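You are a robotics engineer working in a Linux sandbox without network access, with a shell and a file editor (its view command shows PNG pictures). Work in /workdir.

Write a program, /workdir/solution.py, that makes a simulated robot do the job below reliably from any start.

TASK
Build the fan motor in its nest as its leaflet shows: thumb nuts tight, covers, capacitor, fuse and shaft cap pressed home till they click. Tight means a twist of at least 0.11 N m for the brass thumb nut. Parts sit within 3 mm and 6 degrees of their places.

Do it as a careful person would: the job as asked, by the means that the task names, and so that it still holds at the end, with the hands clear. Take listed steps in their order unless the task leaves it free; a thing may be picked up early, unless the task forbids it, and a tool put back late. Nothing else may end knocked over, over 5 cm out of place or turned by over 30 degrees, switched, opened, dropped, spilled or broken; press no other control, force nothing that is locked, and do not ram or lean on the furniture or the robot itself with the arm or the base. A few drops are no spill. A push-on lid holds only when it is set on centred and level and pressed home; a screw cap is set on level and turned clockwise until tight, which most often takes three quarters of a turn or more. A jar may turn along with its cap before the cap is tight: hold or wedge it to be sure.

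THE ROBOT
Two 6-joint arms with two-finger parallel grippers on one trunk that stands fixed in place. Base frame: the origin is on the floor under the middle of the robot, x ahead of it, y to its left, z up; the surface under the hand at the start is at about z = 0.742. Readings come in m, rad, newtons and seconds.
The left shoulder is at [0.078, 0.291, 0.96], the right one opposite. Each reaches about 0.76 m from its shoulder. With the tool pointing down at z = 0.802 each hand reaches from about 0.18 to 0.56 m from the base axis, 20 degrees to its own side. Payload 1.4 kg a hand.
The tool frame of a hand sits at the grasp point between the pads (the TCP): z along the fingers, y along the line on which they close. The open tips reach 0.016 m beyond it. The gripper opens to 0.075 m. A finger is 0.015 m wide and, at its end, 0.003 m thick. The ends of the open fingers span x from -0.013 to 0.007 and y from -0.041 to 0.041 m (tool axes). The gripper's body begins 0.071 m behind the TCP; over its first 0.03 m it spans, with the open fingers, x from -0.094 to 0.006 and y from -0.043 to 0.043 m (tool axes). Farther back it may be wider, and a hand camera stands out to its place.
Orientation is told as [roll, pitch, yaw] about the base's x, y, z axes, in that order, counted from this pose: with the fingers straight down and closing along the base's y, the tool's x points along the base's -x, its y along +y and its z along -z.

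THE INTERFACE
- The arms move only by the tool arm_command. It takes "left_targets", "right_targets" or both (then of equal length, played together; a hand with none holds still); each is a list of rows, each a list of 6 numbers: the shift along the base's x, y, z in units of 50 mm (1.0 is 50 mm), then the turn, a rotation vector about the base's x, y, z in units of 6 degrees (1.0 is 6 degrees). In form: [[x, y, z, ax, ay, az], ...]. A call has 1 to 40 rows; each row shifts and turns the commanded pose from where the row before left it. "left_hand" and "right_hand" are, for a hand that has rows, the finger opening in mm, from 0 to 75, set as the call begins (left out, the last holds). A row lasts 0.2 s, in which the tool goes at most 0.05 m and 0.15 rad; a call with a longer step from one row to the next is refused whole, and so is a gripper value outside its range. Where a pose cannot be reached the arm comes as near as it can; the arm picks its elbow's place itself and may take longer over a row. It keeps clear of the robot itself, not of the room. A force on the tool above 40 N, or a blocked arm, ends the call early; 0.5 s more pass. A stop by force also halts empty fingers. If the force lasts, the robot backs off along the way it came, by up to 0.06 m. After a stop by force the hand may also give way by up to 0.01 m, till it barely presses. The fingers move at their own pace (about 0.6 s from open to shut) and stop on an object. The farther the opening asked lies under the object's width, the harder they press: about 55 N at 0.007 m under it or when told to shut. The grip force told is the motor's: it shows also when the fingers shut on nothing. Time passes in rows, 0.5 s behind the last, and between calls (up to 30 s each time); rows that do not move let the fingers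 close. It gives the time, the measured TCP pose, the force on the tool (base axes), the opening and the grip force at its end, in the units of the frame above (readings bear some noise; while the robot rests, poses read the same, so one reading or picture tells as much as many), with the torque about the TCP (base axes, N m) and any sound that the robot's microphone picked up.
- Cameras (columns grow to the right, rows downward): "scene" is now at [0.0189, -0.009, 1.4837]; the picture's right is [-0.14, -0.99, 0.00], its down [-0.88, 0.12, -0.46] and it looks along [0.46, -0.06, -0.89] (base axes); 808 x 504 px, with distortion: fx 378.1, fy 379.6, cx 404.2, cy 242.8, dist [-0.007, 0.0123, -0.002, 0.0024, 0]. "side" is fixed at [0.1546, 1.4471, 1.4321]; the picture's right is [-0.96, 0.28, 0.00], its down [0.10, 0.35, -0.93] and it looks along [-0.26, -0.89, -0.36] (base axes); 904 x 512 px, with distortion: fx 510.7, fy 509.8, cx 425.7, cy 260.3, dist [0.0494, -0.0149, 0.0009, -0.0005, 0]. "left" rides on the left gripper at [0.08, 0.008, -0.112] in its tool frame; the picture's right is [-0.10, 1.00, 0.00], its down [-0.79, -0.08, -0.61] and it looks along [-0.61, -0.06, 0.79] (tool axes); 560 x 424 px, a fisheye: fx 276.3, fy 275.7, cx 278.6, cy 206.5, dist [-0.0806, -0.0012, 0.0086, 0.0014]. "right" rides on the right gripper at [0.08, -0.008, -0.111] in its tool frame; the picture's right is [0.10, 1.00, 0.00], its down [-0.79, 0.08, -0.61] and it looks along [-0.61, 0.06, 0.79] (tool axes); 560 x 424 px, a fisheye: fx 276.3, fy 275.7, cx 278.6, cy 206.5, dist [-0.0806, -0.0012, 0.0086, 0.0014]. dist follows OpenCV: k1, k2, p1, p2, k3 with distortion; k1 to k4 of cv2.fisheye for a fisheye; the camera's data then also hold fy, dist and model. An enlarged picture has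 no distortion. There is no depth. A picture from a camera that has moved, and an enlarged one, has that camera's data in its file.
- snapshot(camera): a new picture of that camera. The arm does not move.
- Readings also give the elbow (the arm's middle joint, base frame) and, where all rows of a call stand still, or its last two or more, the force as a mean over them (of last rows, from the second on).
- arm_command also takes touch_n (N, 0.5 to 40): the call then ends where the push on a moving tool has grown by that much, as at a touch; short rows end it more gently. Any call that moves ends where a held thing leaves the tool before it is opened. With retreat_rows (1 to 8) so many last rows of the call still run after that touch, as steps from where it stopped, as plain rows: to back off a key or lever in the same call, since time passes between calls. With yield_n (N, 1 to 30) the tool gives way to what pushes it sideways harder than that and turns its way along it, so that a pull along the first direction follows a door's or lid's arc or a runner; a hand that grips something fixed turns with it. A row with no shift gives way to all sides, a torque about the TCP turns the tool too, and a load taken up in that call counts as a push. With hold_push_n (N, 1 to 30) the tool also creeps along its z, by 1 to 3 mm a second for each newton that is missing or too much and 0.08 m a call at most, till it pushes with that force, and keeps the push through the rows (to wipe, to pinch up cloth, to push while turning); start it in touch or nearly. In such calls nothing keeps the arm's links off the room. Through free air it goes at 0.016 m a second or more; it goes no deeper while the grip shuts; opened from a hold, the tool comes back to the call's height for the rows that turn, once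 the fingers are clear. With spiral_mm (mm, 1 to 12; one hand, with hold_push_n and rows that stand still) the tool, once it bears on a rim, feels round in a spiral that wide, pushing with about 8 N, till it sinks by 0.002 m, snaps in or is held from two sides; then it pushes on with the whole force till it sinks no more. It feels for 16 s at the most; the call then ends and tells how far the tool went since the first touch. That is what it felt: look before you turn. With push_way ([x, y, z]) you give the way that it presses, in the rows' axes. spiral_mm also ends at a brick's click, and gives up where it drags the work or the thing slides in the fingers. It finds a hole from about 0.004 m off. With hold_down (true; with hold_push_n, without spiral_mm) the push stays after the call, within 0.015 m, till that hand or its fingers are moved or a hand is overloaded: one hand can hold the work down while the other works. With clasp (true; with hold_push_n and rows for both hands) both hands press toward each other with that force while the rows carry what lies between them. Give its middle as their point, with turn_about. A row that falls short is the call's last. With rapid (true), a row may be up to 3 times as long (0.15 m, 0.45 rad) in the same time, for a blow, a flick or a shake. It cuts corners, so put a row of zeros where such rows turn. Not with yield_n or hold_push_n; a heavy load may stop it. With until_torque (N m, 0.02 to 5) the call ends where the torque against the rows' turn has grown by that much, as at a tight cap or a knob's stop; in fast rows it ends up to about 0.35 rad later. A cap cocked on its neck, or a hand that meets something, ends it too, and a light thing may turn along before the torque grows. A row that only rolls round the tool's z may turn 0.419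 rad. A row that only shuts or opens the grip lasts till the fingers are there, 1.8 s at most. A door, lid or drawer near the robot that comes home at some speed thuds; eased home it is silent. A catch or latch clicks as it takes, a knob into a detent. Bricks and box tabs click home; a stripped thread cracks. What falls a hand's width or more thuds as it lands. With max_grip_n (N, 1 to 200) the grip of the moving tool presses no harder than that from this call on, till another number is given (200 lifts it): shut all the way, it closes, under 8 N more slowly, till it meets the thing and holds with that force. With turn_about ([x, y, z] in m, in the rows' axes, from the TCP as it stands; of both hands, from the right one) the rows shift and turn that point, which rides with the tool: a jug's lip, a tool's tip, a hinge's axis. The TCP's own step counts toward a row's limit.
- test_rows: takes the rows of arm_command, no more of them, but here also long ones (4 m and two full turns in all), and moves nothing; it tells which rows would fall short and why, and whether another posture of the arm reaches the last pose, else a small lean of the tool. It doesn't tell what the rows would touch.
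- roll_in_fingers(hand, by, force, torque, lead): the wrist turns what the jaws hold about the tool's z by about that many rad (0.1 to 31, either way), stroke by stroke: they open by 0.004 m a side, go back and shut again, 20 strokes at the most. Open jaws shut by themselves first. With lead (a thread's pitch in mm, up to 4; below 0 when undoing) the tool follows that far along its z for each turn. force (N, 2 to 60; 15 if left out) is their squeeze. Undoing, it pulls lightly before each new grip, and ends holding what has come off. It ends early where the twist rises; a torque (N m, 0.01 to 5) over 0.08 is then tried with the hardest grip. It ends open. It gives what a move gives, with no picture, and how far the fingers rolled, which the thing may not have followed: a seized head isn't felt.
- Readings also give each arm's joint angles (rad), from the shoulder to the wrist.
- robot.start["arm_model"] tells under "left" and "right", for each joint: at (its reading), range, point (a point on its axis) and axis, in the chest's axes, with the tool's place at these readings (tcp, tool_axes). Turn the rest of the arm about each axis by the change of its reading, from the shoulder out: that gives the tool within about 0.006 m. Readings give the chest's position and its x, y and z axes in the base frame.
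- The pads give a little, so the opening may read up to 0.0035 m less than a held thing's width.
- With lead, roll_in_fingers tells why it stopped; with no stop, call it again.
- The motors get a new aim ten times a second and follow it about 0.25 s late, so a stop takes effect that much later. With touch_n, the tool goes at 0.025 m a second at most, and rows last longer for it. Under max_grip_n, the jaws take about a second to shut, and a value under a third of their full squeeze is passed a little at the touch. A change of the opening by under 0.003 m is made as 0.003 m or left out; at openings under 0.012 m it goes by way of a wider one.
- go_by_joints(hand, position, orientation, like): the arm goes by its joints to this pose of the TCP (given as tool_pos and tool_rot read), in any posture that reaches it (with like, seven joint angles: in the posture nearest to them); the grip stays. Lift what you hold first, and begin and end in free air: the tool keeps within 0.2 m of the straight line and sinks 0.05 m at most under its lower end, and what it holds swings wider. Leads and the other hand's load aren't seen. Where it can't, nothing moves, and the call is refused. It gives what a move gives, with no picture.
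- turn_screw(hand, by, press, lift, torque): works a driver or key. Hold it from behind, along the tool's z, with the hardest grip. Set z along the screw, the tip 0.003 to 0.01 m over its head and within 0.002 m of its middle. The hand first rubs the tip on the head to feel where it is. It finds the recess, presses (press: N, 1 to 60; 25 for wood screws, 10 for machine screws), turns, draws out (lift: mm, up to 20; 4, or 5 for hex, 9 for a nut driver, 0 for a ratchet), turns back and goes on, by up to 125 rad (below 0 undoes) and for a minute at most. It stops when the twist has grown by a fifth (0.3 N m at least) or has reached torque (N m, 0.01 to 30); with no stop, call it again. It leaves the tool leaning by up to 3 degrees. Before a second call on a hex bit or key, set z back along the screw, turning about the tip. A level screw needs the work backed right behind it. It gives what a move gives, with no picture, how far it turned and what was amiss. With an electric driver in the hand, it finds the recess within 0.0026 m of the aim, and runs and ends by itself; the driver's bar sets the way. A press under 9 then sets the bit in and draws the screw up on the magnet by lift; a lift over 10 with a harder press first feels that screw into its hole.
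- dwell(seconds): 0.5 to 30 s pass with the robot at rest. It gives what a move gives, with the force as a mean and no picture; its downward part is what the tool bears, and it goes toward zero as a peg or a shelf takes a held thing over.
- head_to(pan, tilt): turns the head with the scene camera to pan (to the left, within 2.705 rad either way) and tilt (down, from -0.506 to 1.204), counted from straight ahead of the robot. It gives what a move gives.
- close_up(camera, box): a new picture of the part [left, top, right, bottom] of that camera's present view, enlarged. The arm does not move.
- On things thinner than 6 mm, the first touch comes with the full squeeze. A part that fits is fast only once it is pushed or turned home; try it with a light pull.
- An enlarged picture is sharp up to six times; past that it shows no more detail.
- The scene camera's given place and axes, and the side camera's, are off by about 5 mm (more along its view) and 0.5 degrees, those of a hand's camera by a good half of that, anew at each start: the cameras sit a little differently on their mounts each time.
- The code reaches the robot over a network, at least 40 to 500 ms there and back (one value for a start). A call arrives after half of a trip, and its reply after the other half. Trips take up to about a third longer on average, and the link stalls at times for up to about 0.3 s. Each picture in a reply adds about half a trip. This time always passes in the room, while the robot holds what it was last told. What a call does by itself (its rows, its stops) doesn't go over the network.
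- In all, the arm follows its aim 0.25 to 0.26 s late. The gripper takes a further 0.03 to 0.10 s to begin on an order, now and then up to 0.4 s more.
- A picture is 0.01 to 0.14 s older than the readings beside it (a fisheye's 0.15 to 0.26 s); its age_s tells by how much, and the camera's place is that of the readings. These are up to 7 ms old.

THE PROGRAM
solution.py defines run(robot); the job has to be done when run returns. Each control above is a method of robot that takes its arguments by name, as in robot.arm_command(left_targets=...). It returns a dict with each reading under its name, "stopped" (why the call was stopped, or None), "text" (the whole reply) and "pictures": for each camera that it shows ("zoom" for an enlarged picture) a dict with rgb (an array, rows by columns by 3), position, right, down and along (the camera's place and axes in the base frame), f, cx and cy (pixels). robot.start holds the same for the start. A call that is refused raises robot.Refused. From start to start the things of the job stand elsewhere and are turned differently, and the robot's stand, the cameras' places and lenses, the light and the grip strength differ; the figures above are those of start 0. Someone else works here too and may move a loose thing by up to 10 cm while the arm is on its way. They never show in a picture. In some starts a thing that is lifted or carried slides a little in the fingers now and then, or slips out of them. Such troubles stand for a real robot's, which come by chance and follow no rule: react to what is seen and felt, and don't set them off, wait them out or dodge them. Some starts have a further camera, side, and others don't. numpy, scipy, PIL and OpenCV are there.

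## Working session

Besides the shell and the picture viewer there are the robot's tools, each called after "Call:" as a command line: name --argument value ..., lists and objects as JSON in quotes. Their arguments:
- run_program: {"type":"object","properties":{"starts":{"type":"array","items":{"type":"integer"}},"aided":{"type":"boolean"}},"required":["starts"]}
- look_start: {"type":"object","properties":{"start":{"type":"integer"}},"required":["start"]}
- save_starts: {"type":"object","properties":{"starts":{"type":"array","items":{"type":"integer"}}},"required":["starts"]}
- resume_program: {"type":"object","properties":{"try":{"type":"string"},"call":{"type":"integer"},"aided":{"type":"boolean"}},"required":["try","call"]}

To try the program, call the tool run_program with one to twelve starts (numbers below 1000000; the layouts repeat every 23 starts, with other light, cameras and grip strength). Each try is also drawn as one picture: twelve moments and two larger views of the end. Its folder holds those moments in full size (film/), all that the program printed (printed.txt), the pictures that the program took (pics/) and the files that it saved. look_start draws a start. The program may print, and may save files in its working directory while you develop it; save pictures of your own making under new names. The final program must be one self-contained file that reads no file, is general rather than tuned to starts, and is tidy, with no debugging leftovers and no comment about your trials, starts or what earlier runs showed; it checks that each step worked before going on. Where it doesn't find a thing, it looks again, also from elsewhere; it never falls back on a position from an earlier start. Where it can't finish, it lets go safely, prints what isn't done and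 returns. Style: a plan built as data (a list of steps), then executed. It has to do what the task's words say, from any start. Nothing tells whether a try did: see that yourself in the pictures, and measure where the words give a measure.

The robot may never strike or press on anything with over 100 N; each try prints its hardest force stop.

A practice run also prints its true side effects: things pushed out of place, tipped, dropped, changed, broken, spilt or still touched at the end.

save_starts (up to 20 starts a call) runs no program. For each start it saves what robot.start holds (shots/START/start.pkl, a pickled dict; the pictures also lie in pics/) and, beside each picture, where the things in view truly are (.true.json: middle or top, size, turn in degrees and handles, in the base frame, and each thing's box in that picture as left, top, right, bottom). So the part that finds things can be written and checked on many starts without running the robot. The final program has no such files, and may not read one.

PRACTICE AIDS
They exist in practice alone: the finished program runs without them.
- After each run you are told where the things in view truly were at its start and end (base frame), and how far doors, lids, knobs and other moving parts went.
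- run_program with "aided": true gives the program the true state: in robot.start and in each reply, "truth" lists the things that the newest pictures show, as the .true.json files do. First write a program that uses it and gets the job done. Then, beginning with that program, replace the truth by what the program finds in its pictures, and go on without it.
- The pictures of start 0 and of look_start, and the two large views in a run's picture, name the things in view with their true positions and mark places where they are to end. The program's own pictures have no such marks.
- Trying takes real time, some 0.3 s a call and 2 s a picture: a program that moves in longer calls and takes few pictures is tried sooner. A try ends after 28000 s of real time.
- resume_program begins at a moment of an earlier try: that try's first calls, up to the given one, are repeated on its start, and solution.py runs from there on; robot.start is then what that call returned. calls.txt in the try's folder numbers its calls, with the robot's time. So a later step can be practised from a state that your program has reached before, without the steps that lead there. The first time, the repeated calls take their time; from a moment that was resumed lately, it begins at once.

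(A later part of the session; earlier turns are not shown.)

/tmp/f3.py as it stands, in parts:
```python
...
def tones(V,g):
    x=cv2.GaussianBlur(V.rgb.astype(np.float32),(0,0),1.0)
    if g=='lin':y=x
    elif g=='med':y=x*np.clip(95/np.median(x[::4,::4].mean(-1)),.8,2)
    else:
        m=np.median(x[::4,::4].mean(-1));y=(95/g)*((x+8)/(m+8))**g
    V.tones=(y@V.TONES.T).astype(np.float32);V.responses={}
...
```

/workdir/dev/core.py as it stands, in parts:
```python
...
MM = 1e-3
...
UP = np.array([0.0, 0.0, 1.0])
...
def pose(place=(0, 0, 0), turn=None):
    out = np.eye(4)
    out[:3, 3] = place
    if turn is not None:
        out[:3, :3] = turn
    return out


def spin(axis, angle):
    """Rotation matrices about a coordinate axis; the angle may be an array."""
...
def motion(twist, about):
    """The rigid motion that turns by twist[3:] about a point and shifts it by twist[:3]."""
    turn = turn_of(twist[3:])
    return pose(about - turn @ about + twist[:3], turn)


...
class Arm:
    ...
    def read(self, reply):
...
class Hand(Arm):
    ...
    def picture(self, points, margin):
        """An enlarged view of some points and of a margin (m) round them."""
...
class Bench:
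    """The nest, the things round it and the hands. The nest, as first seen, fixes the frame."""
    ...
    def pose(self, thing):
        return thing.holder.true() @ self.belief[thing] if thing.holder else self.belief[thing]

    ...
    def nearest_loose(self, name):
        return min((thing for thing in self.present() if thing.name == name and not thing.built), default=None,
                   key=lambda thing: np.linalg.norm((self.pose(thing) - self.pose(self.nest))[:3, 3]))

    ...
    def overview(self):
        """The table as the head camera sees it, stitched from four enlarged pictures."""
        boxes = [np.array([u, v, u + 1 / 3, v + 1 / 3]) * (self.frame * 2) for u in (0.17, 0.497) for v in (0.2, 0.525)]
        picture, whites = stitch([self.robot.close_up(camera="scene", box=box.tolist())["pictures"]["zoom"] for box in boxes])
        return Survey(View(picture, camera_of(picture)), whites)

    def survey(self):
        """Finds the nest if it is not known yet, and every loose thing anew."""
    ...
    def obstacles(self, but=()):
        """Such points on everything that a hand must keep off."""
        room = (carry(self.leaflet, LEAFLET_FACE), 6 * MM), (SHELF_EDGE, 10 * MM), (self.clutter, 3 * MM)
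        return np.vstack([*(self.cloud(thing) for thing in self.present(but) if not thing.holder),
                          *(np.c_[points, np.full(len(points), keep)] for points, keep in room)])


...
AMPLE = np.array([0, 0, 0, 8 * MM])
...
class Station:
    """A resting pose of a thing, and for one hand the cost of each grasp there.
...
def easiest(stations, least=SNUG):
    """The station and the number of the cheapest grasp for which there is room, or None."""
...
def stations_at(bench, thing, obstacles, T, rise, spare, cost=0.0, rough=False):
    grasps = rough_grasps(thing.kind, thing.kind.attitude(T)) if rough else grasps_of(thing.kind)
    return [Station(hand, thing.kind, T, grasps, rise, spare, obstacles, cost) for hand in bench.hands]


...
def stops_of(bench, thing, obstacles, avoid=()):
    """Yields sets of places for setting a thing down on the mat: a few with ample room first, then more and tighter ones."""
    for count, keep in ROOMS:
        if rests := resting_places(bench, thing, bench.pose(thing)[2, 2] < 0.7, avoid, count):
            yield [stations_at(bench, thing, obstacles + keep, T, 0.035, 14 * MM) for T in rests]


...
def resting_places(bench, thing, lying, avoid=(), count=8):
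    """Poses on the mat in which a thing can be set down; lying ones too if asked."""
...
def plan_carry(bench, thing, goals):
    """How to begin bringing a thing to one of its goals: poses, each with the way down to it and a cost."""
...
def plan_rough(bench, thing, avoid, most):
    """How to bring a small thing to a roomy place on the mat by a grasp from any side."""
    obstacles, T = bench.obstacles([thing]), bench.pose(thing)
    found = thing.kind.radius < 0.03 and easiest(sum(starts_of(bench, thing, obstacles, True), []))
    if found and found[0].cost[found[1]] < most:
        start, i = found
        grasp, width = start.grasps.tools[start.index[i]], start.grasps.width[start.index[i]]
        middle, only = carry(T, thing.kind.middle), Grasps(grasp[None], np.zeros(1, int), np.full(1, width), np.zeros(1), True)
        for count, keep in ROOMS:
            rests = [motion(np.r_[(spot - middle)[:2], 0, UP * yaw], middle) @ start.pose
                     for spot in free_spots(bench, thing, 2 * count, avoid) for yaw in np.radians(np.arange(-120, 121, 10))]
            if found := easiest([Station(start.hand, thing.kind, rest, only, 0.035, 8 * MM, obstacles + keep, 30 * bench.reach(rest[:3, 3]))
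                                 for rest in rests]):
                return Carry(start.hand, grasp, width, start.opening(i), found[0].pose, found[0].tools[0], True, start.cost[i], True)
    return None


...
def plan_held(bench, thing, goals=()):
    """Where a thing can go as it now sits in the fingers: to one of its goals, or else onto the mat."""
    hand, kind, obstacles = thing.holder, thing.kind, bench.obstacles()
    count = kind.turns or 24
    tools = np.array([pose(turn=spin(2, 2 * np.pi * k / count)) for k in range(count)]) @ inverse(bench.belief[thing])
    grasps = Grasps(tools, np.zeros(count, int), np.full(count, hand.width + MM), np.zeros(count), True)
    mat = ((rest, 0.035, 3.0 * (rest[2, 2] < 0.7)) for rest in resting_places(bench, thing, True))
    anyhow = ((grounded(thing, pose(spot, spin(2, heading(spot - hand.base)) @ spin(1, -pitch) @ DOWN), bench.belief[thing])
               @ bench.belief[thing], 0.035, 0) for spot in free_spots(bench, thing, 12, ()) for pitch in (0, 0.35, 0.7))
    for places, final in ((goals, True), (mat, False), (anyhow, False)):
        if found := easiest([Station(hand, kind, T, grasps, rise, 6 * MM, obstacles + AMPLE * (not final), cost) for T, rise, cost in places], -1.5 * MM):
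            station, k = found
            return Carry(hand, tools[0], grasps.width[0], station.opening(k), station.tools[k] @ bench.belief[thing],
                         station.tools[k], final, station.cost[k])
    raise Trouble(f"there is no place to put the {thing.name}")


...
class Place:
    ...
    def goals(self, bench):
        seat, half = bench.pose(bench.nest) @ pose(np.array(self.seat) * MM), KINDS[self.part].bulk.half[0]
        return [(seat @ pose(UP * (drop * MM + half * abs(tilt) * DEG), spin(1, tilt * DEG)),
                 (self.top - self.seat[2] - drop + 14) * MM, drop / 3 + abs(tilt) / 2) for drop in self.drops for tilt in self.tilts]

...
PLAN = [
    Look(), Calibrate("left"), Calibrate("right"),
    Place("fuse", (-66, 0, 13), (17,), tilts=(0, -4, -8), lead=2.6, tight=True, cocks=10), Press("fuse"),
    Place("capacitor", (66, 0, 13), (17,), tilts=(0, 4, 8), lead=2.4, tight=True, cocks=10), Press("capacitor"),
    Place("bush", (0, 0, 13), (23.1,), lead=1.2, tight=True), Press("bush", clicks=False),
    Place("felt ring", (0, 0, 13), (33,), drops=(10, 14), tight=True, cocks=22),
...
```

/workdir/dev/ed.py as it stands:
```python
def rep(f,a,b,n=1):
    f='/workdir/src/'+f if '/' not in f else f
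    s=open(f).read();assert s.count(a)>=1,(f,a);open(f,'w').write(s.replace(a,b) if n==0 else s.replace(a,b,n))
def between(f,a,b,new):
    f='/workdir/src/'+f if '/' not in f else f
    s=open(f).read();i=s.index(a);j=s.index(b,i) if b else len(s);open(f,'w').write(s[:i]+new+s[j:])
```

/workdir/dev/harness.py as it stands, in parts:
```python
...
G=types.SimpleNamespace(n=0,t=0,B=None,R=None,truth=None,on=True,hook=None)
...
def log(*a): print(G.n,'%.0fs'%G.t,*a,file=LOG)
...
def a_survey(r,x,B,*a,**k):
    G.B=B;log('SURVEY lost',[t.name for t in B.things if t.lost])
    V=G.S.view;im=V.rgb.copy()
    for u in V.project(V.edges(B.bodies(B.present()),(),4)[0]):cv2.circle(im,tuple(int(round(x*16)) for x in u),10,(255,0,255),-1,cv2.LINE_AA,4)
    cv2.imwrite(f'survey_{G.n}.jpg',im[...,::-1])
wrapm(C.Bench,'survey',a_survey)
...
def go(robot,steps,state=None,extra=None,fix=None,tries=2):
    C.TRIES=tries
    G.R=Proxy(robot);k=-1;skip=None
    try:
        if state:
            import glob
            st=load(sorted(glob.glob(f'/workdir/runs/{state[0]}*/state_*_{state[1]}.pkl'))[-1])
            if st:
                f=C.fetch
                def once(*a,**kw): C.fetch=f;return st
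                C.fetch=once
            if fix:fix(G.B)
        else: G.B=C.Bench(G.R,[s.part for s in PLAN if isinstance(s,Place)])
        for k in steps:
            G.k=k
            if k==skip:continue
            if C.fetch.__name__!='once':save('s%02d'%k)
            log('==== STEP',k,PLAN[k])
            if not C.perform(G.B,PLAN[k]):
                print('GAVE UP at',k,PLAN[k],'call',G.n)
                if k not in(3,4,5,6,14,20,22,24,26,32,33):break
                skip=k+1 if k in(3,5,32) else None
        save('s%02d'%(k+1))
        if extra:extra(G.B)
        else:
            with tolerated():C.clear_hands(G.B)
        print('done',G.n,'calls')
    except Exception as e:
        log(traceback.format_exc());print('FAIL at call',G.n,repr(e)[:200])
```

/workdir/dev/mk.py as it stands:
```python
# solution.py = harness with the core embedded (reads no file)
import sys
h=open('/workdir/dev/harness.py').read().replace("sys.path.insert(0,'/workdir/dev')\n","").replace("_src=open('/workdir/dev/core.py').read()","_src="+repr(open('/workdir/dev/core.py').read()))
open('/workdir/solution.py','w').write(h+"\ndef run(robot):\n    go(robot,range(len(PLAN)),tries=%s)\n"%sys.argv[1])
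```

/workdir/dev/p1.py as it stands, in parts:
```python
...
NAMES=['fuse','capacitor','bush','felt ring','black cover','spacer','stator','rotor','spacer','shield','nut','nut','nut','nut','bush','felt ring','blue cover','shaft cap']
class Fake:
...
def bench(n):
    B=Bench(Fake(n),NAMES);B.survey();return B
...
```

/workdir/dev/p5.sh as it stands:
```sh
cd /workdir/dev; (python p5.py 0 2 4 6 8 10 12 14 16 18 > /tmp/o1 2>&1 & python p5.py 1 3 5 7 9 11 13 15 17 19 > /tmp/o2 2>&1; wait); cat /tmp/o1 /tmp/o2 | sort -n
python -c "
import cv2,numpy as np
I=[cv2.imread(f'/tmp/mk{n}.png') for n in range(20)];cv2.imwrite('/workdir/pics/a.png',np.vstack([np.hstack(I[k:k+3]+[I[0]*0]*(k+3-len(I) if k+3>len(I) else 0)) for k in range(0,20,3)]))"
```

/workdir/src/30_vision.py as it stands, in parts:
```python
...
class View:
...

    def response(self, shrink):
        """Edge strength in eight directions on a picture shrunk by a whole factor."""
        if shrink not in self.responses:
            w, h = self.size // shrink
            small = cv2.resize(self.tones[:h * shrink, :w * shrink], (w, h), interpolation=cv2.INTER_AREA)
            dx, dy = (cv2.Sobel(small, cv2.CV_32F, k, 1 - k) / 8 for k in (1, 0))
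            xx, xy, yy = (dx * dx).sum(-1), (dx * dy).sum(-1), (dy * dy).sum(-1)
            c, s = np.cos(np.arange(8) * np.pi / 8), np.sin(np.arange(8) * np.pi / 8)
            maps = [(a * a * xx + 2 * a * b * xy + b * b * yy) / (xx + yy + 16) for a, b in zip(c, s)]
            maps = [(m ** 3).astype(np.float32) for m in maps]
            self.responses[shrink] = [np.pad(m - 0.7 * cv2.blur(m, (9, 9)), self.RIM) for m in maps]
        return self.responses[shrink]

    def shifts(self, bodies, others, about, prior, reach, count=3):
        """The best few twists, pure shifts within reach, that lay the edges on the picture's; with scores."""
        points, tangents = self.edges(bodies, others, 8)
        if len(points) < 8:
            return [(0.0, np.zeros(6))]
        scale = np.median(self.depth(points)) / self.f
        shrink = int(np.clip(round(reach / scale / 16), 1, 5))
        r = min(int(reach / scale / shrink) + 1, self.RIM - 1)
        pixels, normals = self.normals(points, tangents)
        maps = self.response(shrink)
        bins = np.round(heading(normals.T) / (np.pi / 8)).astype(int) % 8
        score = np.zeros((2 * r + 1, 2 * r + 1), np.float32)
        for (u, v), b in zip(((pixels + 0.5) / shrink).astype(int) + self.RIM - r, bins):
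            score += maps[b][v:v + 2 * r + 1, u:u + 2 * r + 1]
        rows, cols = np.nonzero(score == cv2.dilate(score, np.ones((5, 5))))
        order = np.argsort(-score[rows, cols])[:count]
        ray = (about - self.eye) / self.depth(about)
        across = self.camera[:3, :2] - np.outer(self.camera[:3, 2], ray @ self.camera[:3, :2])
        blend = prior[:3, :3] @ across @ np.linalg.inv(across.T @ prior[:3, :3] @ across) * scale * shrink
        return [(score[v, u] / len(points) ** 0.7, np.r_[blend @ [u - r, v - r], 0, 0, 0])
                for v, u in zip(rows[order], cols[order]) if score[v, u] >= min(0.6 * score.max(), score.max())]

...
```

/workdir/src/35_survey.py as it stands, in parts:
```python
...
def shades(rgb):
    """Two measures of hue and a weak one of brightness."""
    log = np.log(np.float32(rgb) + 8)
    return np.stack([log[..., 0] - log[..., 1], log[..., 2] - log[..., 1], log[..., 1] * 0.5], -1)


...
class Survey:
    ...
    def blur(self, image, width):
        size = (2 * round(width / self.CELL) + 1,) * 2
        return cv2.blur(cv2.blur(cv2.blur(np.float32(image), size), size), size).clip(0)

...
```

```bash
cd /workdir; ls -lt runs | head -20; ls -la solution.py; df -h /workdir /tmp | cat; du -sh runs; for d in runs/037*; do echo $d; ls $d | head -8; done 2>/dev/null | head -40
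```

```text
total 708
drwxr-xr-x 4 agent agent  4096 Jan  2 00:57 037_start99
drwxr-xr-x 4 agent agent  4096 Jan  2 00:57 037_start97
drwxr-xr-x 4 agent agent  4096 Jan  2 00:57 037_start111
drwxr-xr-x 4 agent agent  4096 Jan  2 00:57 037_start104
drwxr-xr-x 4 agent agent  4096 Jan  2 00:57 037_start106
drwxr-xr-x 4 agent agent  4096 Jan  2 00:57 037_start102
drwxr-xr-x 4 agent agent  4096 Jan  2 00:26 037_start100
drwxr-xr-x 4 agent agent  4096 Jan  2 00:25 037_start108
drwxr-xr-x 4 agent agent  4096 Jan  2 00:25 037_start109
drwxr-xr-x 4 agent agent  4096 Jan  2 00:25 037_start110
drwxr-xr-x 4 agent agent  4096 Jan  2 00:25 037_start107
drwxr-xr-x 4 agent agent  4096 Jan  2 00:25 037_start103
drwxr-xr-x 4 agent agent 20480 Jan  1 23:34 036_start71
drwxr-xr-x 4 agent agent 20480 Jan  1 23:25 036_start78
drwxr-xr-x 4 agent agent 20480 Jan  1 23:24 036_start73
drwxr-xr-x 4 agent agent 24576 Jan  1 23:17 036_start75
drwxr-xr-x 4 agent agent 20480 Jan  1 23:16 036_start69
drwxr-xr-x 4 agent agent 20480 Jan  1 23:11 036_start72
drwxr-xr-x 4 agent agent 28672 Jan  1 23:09 036_start70
-rw-r--r-- 1 agent agent 135183 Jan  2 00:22 solution.py
Filesystem      Size  Used Avail Use% Mounted on
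/dev/vda        252G  7.4G   74G  10% /
/dev/vda        252G  7.4G   74G  10% /
5.4G	runs
runs/037_start100
core_used.py
log.txt
nudge.txt
over_6.png
pics
printed.txt
solution.py
state_s00_0.pkl
runs/037_start102
core_used.py
log.txt
look_10.jpg
look_12.jpg
look_14.jpg
look_19.jpg
look_21.jpg
look_23.jpg
runs/037_start103
core_used.py
log.txt
nudge.txt
over_6.png
pics
printed.txt
solution.py
state_s00_0.pkl
runs/037_start104
core_used.py
log.txt
look_11.jpg
look_13.jpg
look_15.jpg
look_20.jpg
look_22.jpg
look_24.jpg
runs/037_start106
core_used.py
log.txt
look_10.jpg
```

```bash
cd /workdir; for d in runs/037*; do echo "$d: $(ls $d | wc -l) files; last: $(tail -n 1 $d/log.txt | cut -c1-150); printed: $(head -c 300 $d/printed.txt)"; done; ls -la --time-style=full-iso runs/037_start99 | sort -k7 | awk '{print $7,$9}' | sed -n '2,4p;$p'; free -m; ps aux --sort=-%cpu | head -5
```

```text
runs/037_start100: 10 files; last: 8 29s mount True 0.95 [ 0.6 -2.   3.4  6.1 -9.6  0.5]; printed: 
runs/037_start102: 33 files; last: 25 94s    marks 0.3>4.2 ; printed: 
runs/037_start103: 8 files; last: 0 0s ==== STEP 0 find the nest and the parts; printed: 
runs/037_start104: 30 files; last: 24 92s PLAN fuse right pitch 30>30 final False cost 14.0 open 36 goal at [-151.1 -145.6    7. ] tilt [-47.   32.8] yaw 84.7; printed: 
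runs/037_start106: 30 files; last: 23 89s PLAN fuse right pitch 14>14 final False cost 17.7 open 36 goal at [  -6.5 -170.1    7. ] tilt [-49.8  28.3] yaw 177.3; printed: 
runs/037_start107: 30 files; last: 23 83s PLAN fuse right pitch 26>26 final False cost 13.9 open 36 goal at [-185.9  -77.3    7. ] tilt [ 19.6 -53.8] yaw 167.5; printed: 
runs/037_start108: 10 files; last: 8 30s mount True 0.93 [-0.5  1.2 -2.4  2.1 -6.   1.2]; printed: 
runs/037_start109: 20 files; last: 17 62s   l travel.park 28 tcp [ 96.9 524.4 995.5] F [-0.1 -1.1 -0.9] w49.9 g0 ; printed: 
runs/037_start110: 20 files; last: 16 61s mount True 0.93 [ 2.1 -2.5 -2.  -6.9 -6.7  1.7]; printed: 
runs/037_start111: 23 files; last: 20 68s    see nest ok sup 0.87 n447 d [ 1.  17.5 16.8] [ 2.  -3.3 -4.3] ; printed: 
runs/037_start97: 16 files; last: 13 50s    see nest ok sup 0.86 n551 d [ 0.1 -1.7  1. ] [-0.2 -0.4  0.1] ; printed: 
runs/037_start99: 10 files; last: 6 6s ==== STEP 1 find the left hand's true place; printed: 
00:24:55.184082353 solution.py
00:24:55.847288689 printed.txt
00:24:56.127682918 core_used.py
00:57:14.332105799 .link
               total        used        free      shared  buff/cache   available
Mem:            3984         328        3704          13         151        3656
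Swap:              0           0           0
USER       PID %CPU %MEM    VSZ   RSS TTY      STAT START   TIME COMMAND
root        51  0.3  0.0      0     0 ?        S    Jan01   5:00 [kswapd0]
root         1  0.2  0.3  67436 15120 ?        S<Ll Jan01   3:35 /process_api --firecracker-init --addr 0.0.0.0:2024 --max-ws-buffer-size 32768 --block-local-connections --log-vsock-port 5002 --control-vsock-port 5001 --listen-vsock-port 2024 --tcp-readiness-only --auth-required
root     13267  0.1  0.0      0     0 ?        I    00:57   0:00 [kdamond.0]
```

```bash
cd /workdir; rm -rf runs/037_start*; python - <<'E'
import sys;sys.path.insert(0,'dev')
from ed import *
f='src/60_planner.py'
rep(f,"""        if rests := resting_places(bench, thing, bench.pose(thing)[2, 2] < 0.7, avoid, count):
            yield [stations_at(bench, thing, obstacles + keep, T, 0.035, 14 * MM) for T in rests]""",
"""        kept = obstacles + keep
        if rests := resting_places(bench, thing, bench.pose(thing)[2, 2] < 0.7, avoid, count):
            yield [stations_at(bench, thing, kept, T, 0.035, 14 * MM) for T in rests]""")
rep(f,"""            rests = [motion(np.r_[(spot - middle)[:2], 0, UP * yaw], middle) @ start.pose
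""","""            kept = obstacles + keep
            rests = [motion(np.r_[(spot - middle)[:2], 0, UP * yaw], middle) @ start.pose
""")
rep(f,"0.035, 8 * MM, obstacles + keep, 30 *","0.035, 8 * MM, kept, 30 *")
rep(f,"""    for places, final in ((goals, True), (mat, False), (anyhow, False)):
        if found := easiest([Station(hand, kind, T, grasps, rise, 6 * MM, obstacles + AMPLE * (not final), cost) for""",
"""    for places, final in ((goals, True), (mat, False), (anyhow, False)):
        kept = obstacles + AMPLE * (not final)
        if found := easiest([Station(hand, kind, T, grasps, rise, 6 * MM, kept, cost) for""")
E
python dev/build.py; cd dev; python mem.py 0; cat > mem2.py <<'E'
import tracemalloc,functools
from p3 import *
import core
tracemalloc.start()
def wrap_(cls,n):
    f=getattr(cls,n)
    def g(*a,**k):
        c0=tracemalloc.get_traced_memory()[0];tracemalloc.reset_peak();r=f(*a,**k);c,p=tracemalloc.get_traced_memory()
        if p-c0>15e6:print(n,'before %.0f after %.0f peak %.0f'%(c0/1e6,c/1e6,p/1e6))
        return r
    setattr(cls,n,g)
for c,n in((core,'stitch'),(View,'__init__'),(View,'response'),(Survey,'likeness'),(core,'shades'),(Bench,'chart'),(core,'cheapest_carry')):wrap_(c,n)
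B=Bench(Fake(0),NAMES);print(B.overview().view.rgb.shape);B.survey();print(len(B.obstacles()),B.clutter.shape)
t=B.nearest_loose('fuse');p=plan_carry(B,t,PLAN[3].goals(B))
E
python mem2.py | uniq | head -40
```

```text
import rss 83 anon 39 peak 83
bench rss 93 anon 47 peak 94
overview rss 183 anon 133 peak 183
survey rss 145 anon 93 peak 365
fuse rss 164 anon 111 peak 365
capacitor rss 164 anon 111 peak 365
bush rss 164 anon 111 peak 365
felt ring rss 164 anon 111 peak 365
black cover rss 164 anon 111 peak 365
stitch before 10 after 13 peak 51
__init__ before 13 after 29 peak 44
shades before 44 after 60 peak 90
(893, 1434, 3)
stitch before 10 after 13 peak 51
__init__ before 13 after 29 peak 44
shades before 44 after 60 peak 90
response before 65 after 72 peak 86
response before 77 after 125 peak 272
response before 125 after 139 peak 174
chart before 139 after 139 peak 163
13034 (2292, 3)
cheapest_carry before 39 after 39 peak 62
```

```bash
cd /workdir; python - <<'E'
import sys;sys.path.insert(0,'dev')
from ed import *
f='src/30_vision.py'
between(f,"    def response(self, shrink):","    def shifts(",'''    def slopes(self, shrink):
        """The products xx, xy and yy of the picture's slopes, after shrinking it by a whole factor."""
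        w, h = self.size // shrink
        products = np.zeros((3, h, w), np.float32)
        for k in range(3):
            tone = cv2.resize(self.tones[:h * shrink, :w * shrink, k], (w, h), interpolation=cv2.INTER_AREA)
            dx, dy = (cv2.Sobel(tone, cv2.CV_32F, order, 1 - order, scale=1 / 8) for order in (1, 0))
            for product, a, b in zip(products, (dx, dx, dy), (dx, dy, dy)):
                product += a * b
        return products

    def response(self, shrink):
        """Edge strength in eight directions on the shrunk picture."""
        if shrink not in self.responses:
            xx, xy, yy = self.slopes(shrink)
            ways = spin(2, np.arange(8) * np.pi / 8)[:, :2, 0].tolist()
            maps = (((a * a * xx + 2 * a * b * xy + b * b * yy) / (xx + yy + 16)) ** 3 for a, b in ways)
            self.responses[shrink] = [np.pad(np.int8(np.rint(127 * (m - 0.7 * cv2.blur(m, (9, 9))))), self.RIM) for m in maps]
        return self.responses[shrink]

''')
rep('src/35_survey.py','''    log = np.log(np.float32(rgb) + 8)
    return np.stack([log[..., 0] - log[..., 1], log[..., 2] - log[..., 1], log[..., 1] * 0.5], -1)''','''    return np.log(np.float32(rgb) + 8) @ np.float32([[1, 0, 0], [-1, -1, 0.5], [0, 1, 0]])''')
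s=open('dev/harness.py').read()
s=s.replace("cv2.imwrite(f'survey_{G.n}.jpg',im[...,::-1])","cv2.imwrite(f'survey_{G.n}.jpg',im[...,::-1]);G.S=None")
s=s.replace("log('==== STEP',k,PLAN[k])","log('==== STEP',k,PLAN[k]);open('mem.txt','a').write('%d cpu %.0f peak %.0f\\n'%(k,time.process_time(),__import__('resource').getrusage(0).ru_maxrss/1024))")
open('dev/harness.py','w').write(s)
E
grep -n "def between" -A6 dev/ed.py; grep -n "def shifts" src/30_vision.py; python dev/build.py; cd dev; python mem.py 0; python mem2.py | uniq | head -20
```

```text
4:def between(f,a,b,new):
5-    f='/workdir/src/'+f if '/' not in f else f
6-    s=open(f).read();i=s.index(a);j=s.index(b,i) if b else len(s);open(f,'w').write(s[:i]+new+s[j:])
152:    def shifts(self, bodies, others, about, prior, reach, count=3):
import rss 83 anon 39 peak 83
bench rss 93 anon 47 peak 94
overview rss 170 anon 119 peak 170
survey rss 165 anon 113 peak 204
fuse rss 167 anon 115 peak 204
capacitor rss 167 anon 115 peak 204
bush rss 167 anon 115 peak 204
felt ring rss 167 anon 115 peak 204
black cover rss 167 anon 115 peak 204
stitch before 10 after 13 peak 51
__init__ before 13 after 29 peak 44
shades before 44 after 60 peak 75
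(893, 1434, 3)
stitch before 10 after 13 peak 51
__init__ before 13 after 29 peak 44
shades before 44 after 60 peak 75
response before 68 after 80 peak 115
chart before 83 after 83 peak 107
13034 (2292, 3)
cheapest_carry before 39 after 39 peak 62
```

```bash
cd /workdir/dev; bash p5.sh 2>&1 | cut -c1-110 | tail -22; cd ..; python dev/mk.py 4
```

```text
0 ['capac 0.42(0.29,0.00) 0.06(0.42,0.18) 0.04(0.54,-0.32)']
1 ['shaft 0.39(0.63,-0.59) 0.10(0.40,-0.33) 0.07(0.63,-0.49)']
2 ['shaft 0.68(0.78,-0.17) 0.18(0.90,-0.22) 0.11(0.54,-0.17)']
3 ['shaft 0.40(0.36,-0.31) 0.09(0.57,-0.15) 0.09(0.63,-0.16)']
4 ['shaft 0.31(0.63,-0.37) 0.14(0.64,-0.68) 0.11(0.36,-0.37)']
5 ['bush LOST']
6 []
7 ['capac 0.37(0.63,-0.17) 0.06(0.85,-0.10) 0.05(0.38,0.02)']
8 ['capac 0.43(0.65,-0.17) 0.07(0.41,-0.04) 0.05(0.63,-0.42)']
9 ['shaft 0.76(0.39,0.14) 0.16(0.85,-0.11) 0.13(0.46,-0.21)', 'fuse 0.42(0.57,-0.20) 0.03(0.51,-0.15) 0.03(0.7
10 []
11 ['shaft 0.71(0.40,-0.01) 0.21(0.70,-0.30) 0.17(0.63,-0.33)']
12 ['nut LOST', 'shaft 0.73(0.47,-0.25) 0.16(0.55,0.08) 0.14(0.64,-0.00)']
13 []
14 ['shaft 0.75(0.70,0.02) 0.21(0.79,-0.29) 0.12(0.36,0.11)', 'fuse 0.37(0.54,-0.20) 0.10(0.74,-0.03) 0.03(0.5
15 ['shaft 0.64(0.30,-0.03) 0.17(0.57,-0.31) 0.11(0.39,0.02)', 'capac 0.40(0.59,-0.16) 0.05(0.59,-0.39) 0.04(0
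16 ['shaft 0.22(0.76,-0.15) 0.14(0.59,-0.17) 0.11(0.56,0.04)']
17 ['shaft 0.58(0.66,-0.04) 0.20(0.61,-0.33) 0.18(0.58,-0.21)', 'fuse 0.43(0.51,-0.13) 0.12(0.77,-0.30) 0.07(0
18 ['shaft 0.88(0.52,-0.20) 0.16(0.63,-0.34) 0.10(0.33,0.19)', 'capac 0.33(0.28,-0.06) 0.09(0.41,0.10) 0.06(0.
19 ['shaft 0.89(0.51,0.03) 0.15(0.93,-0.05) 0.12(0.43,-0.03)']
```

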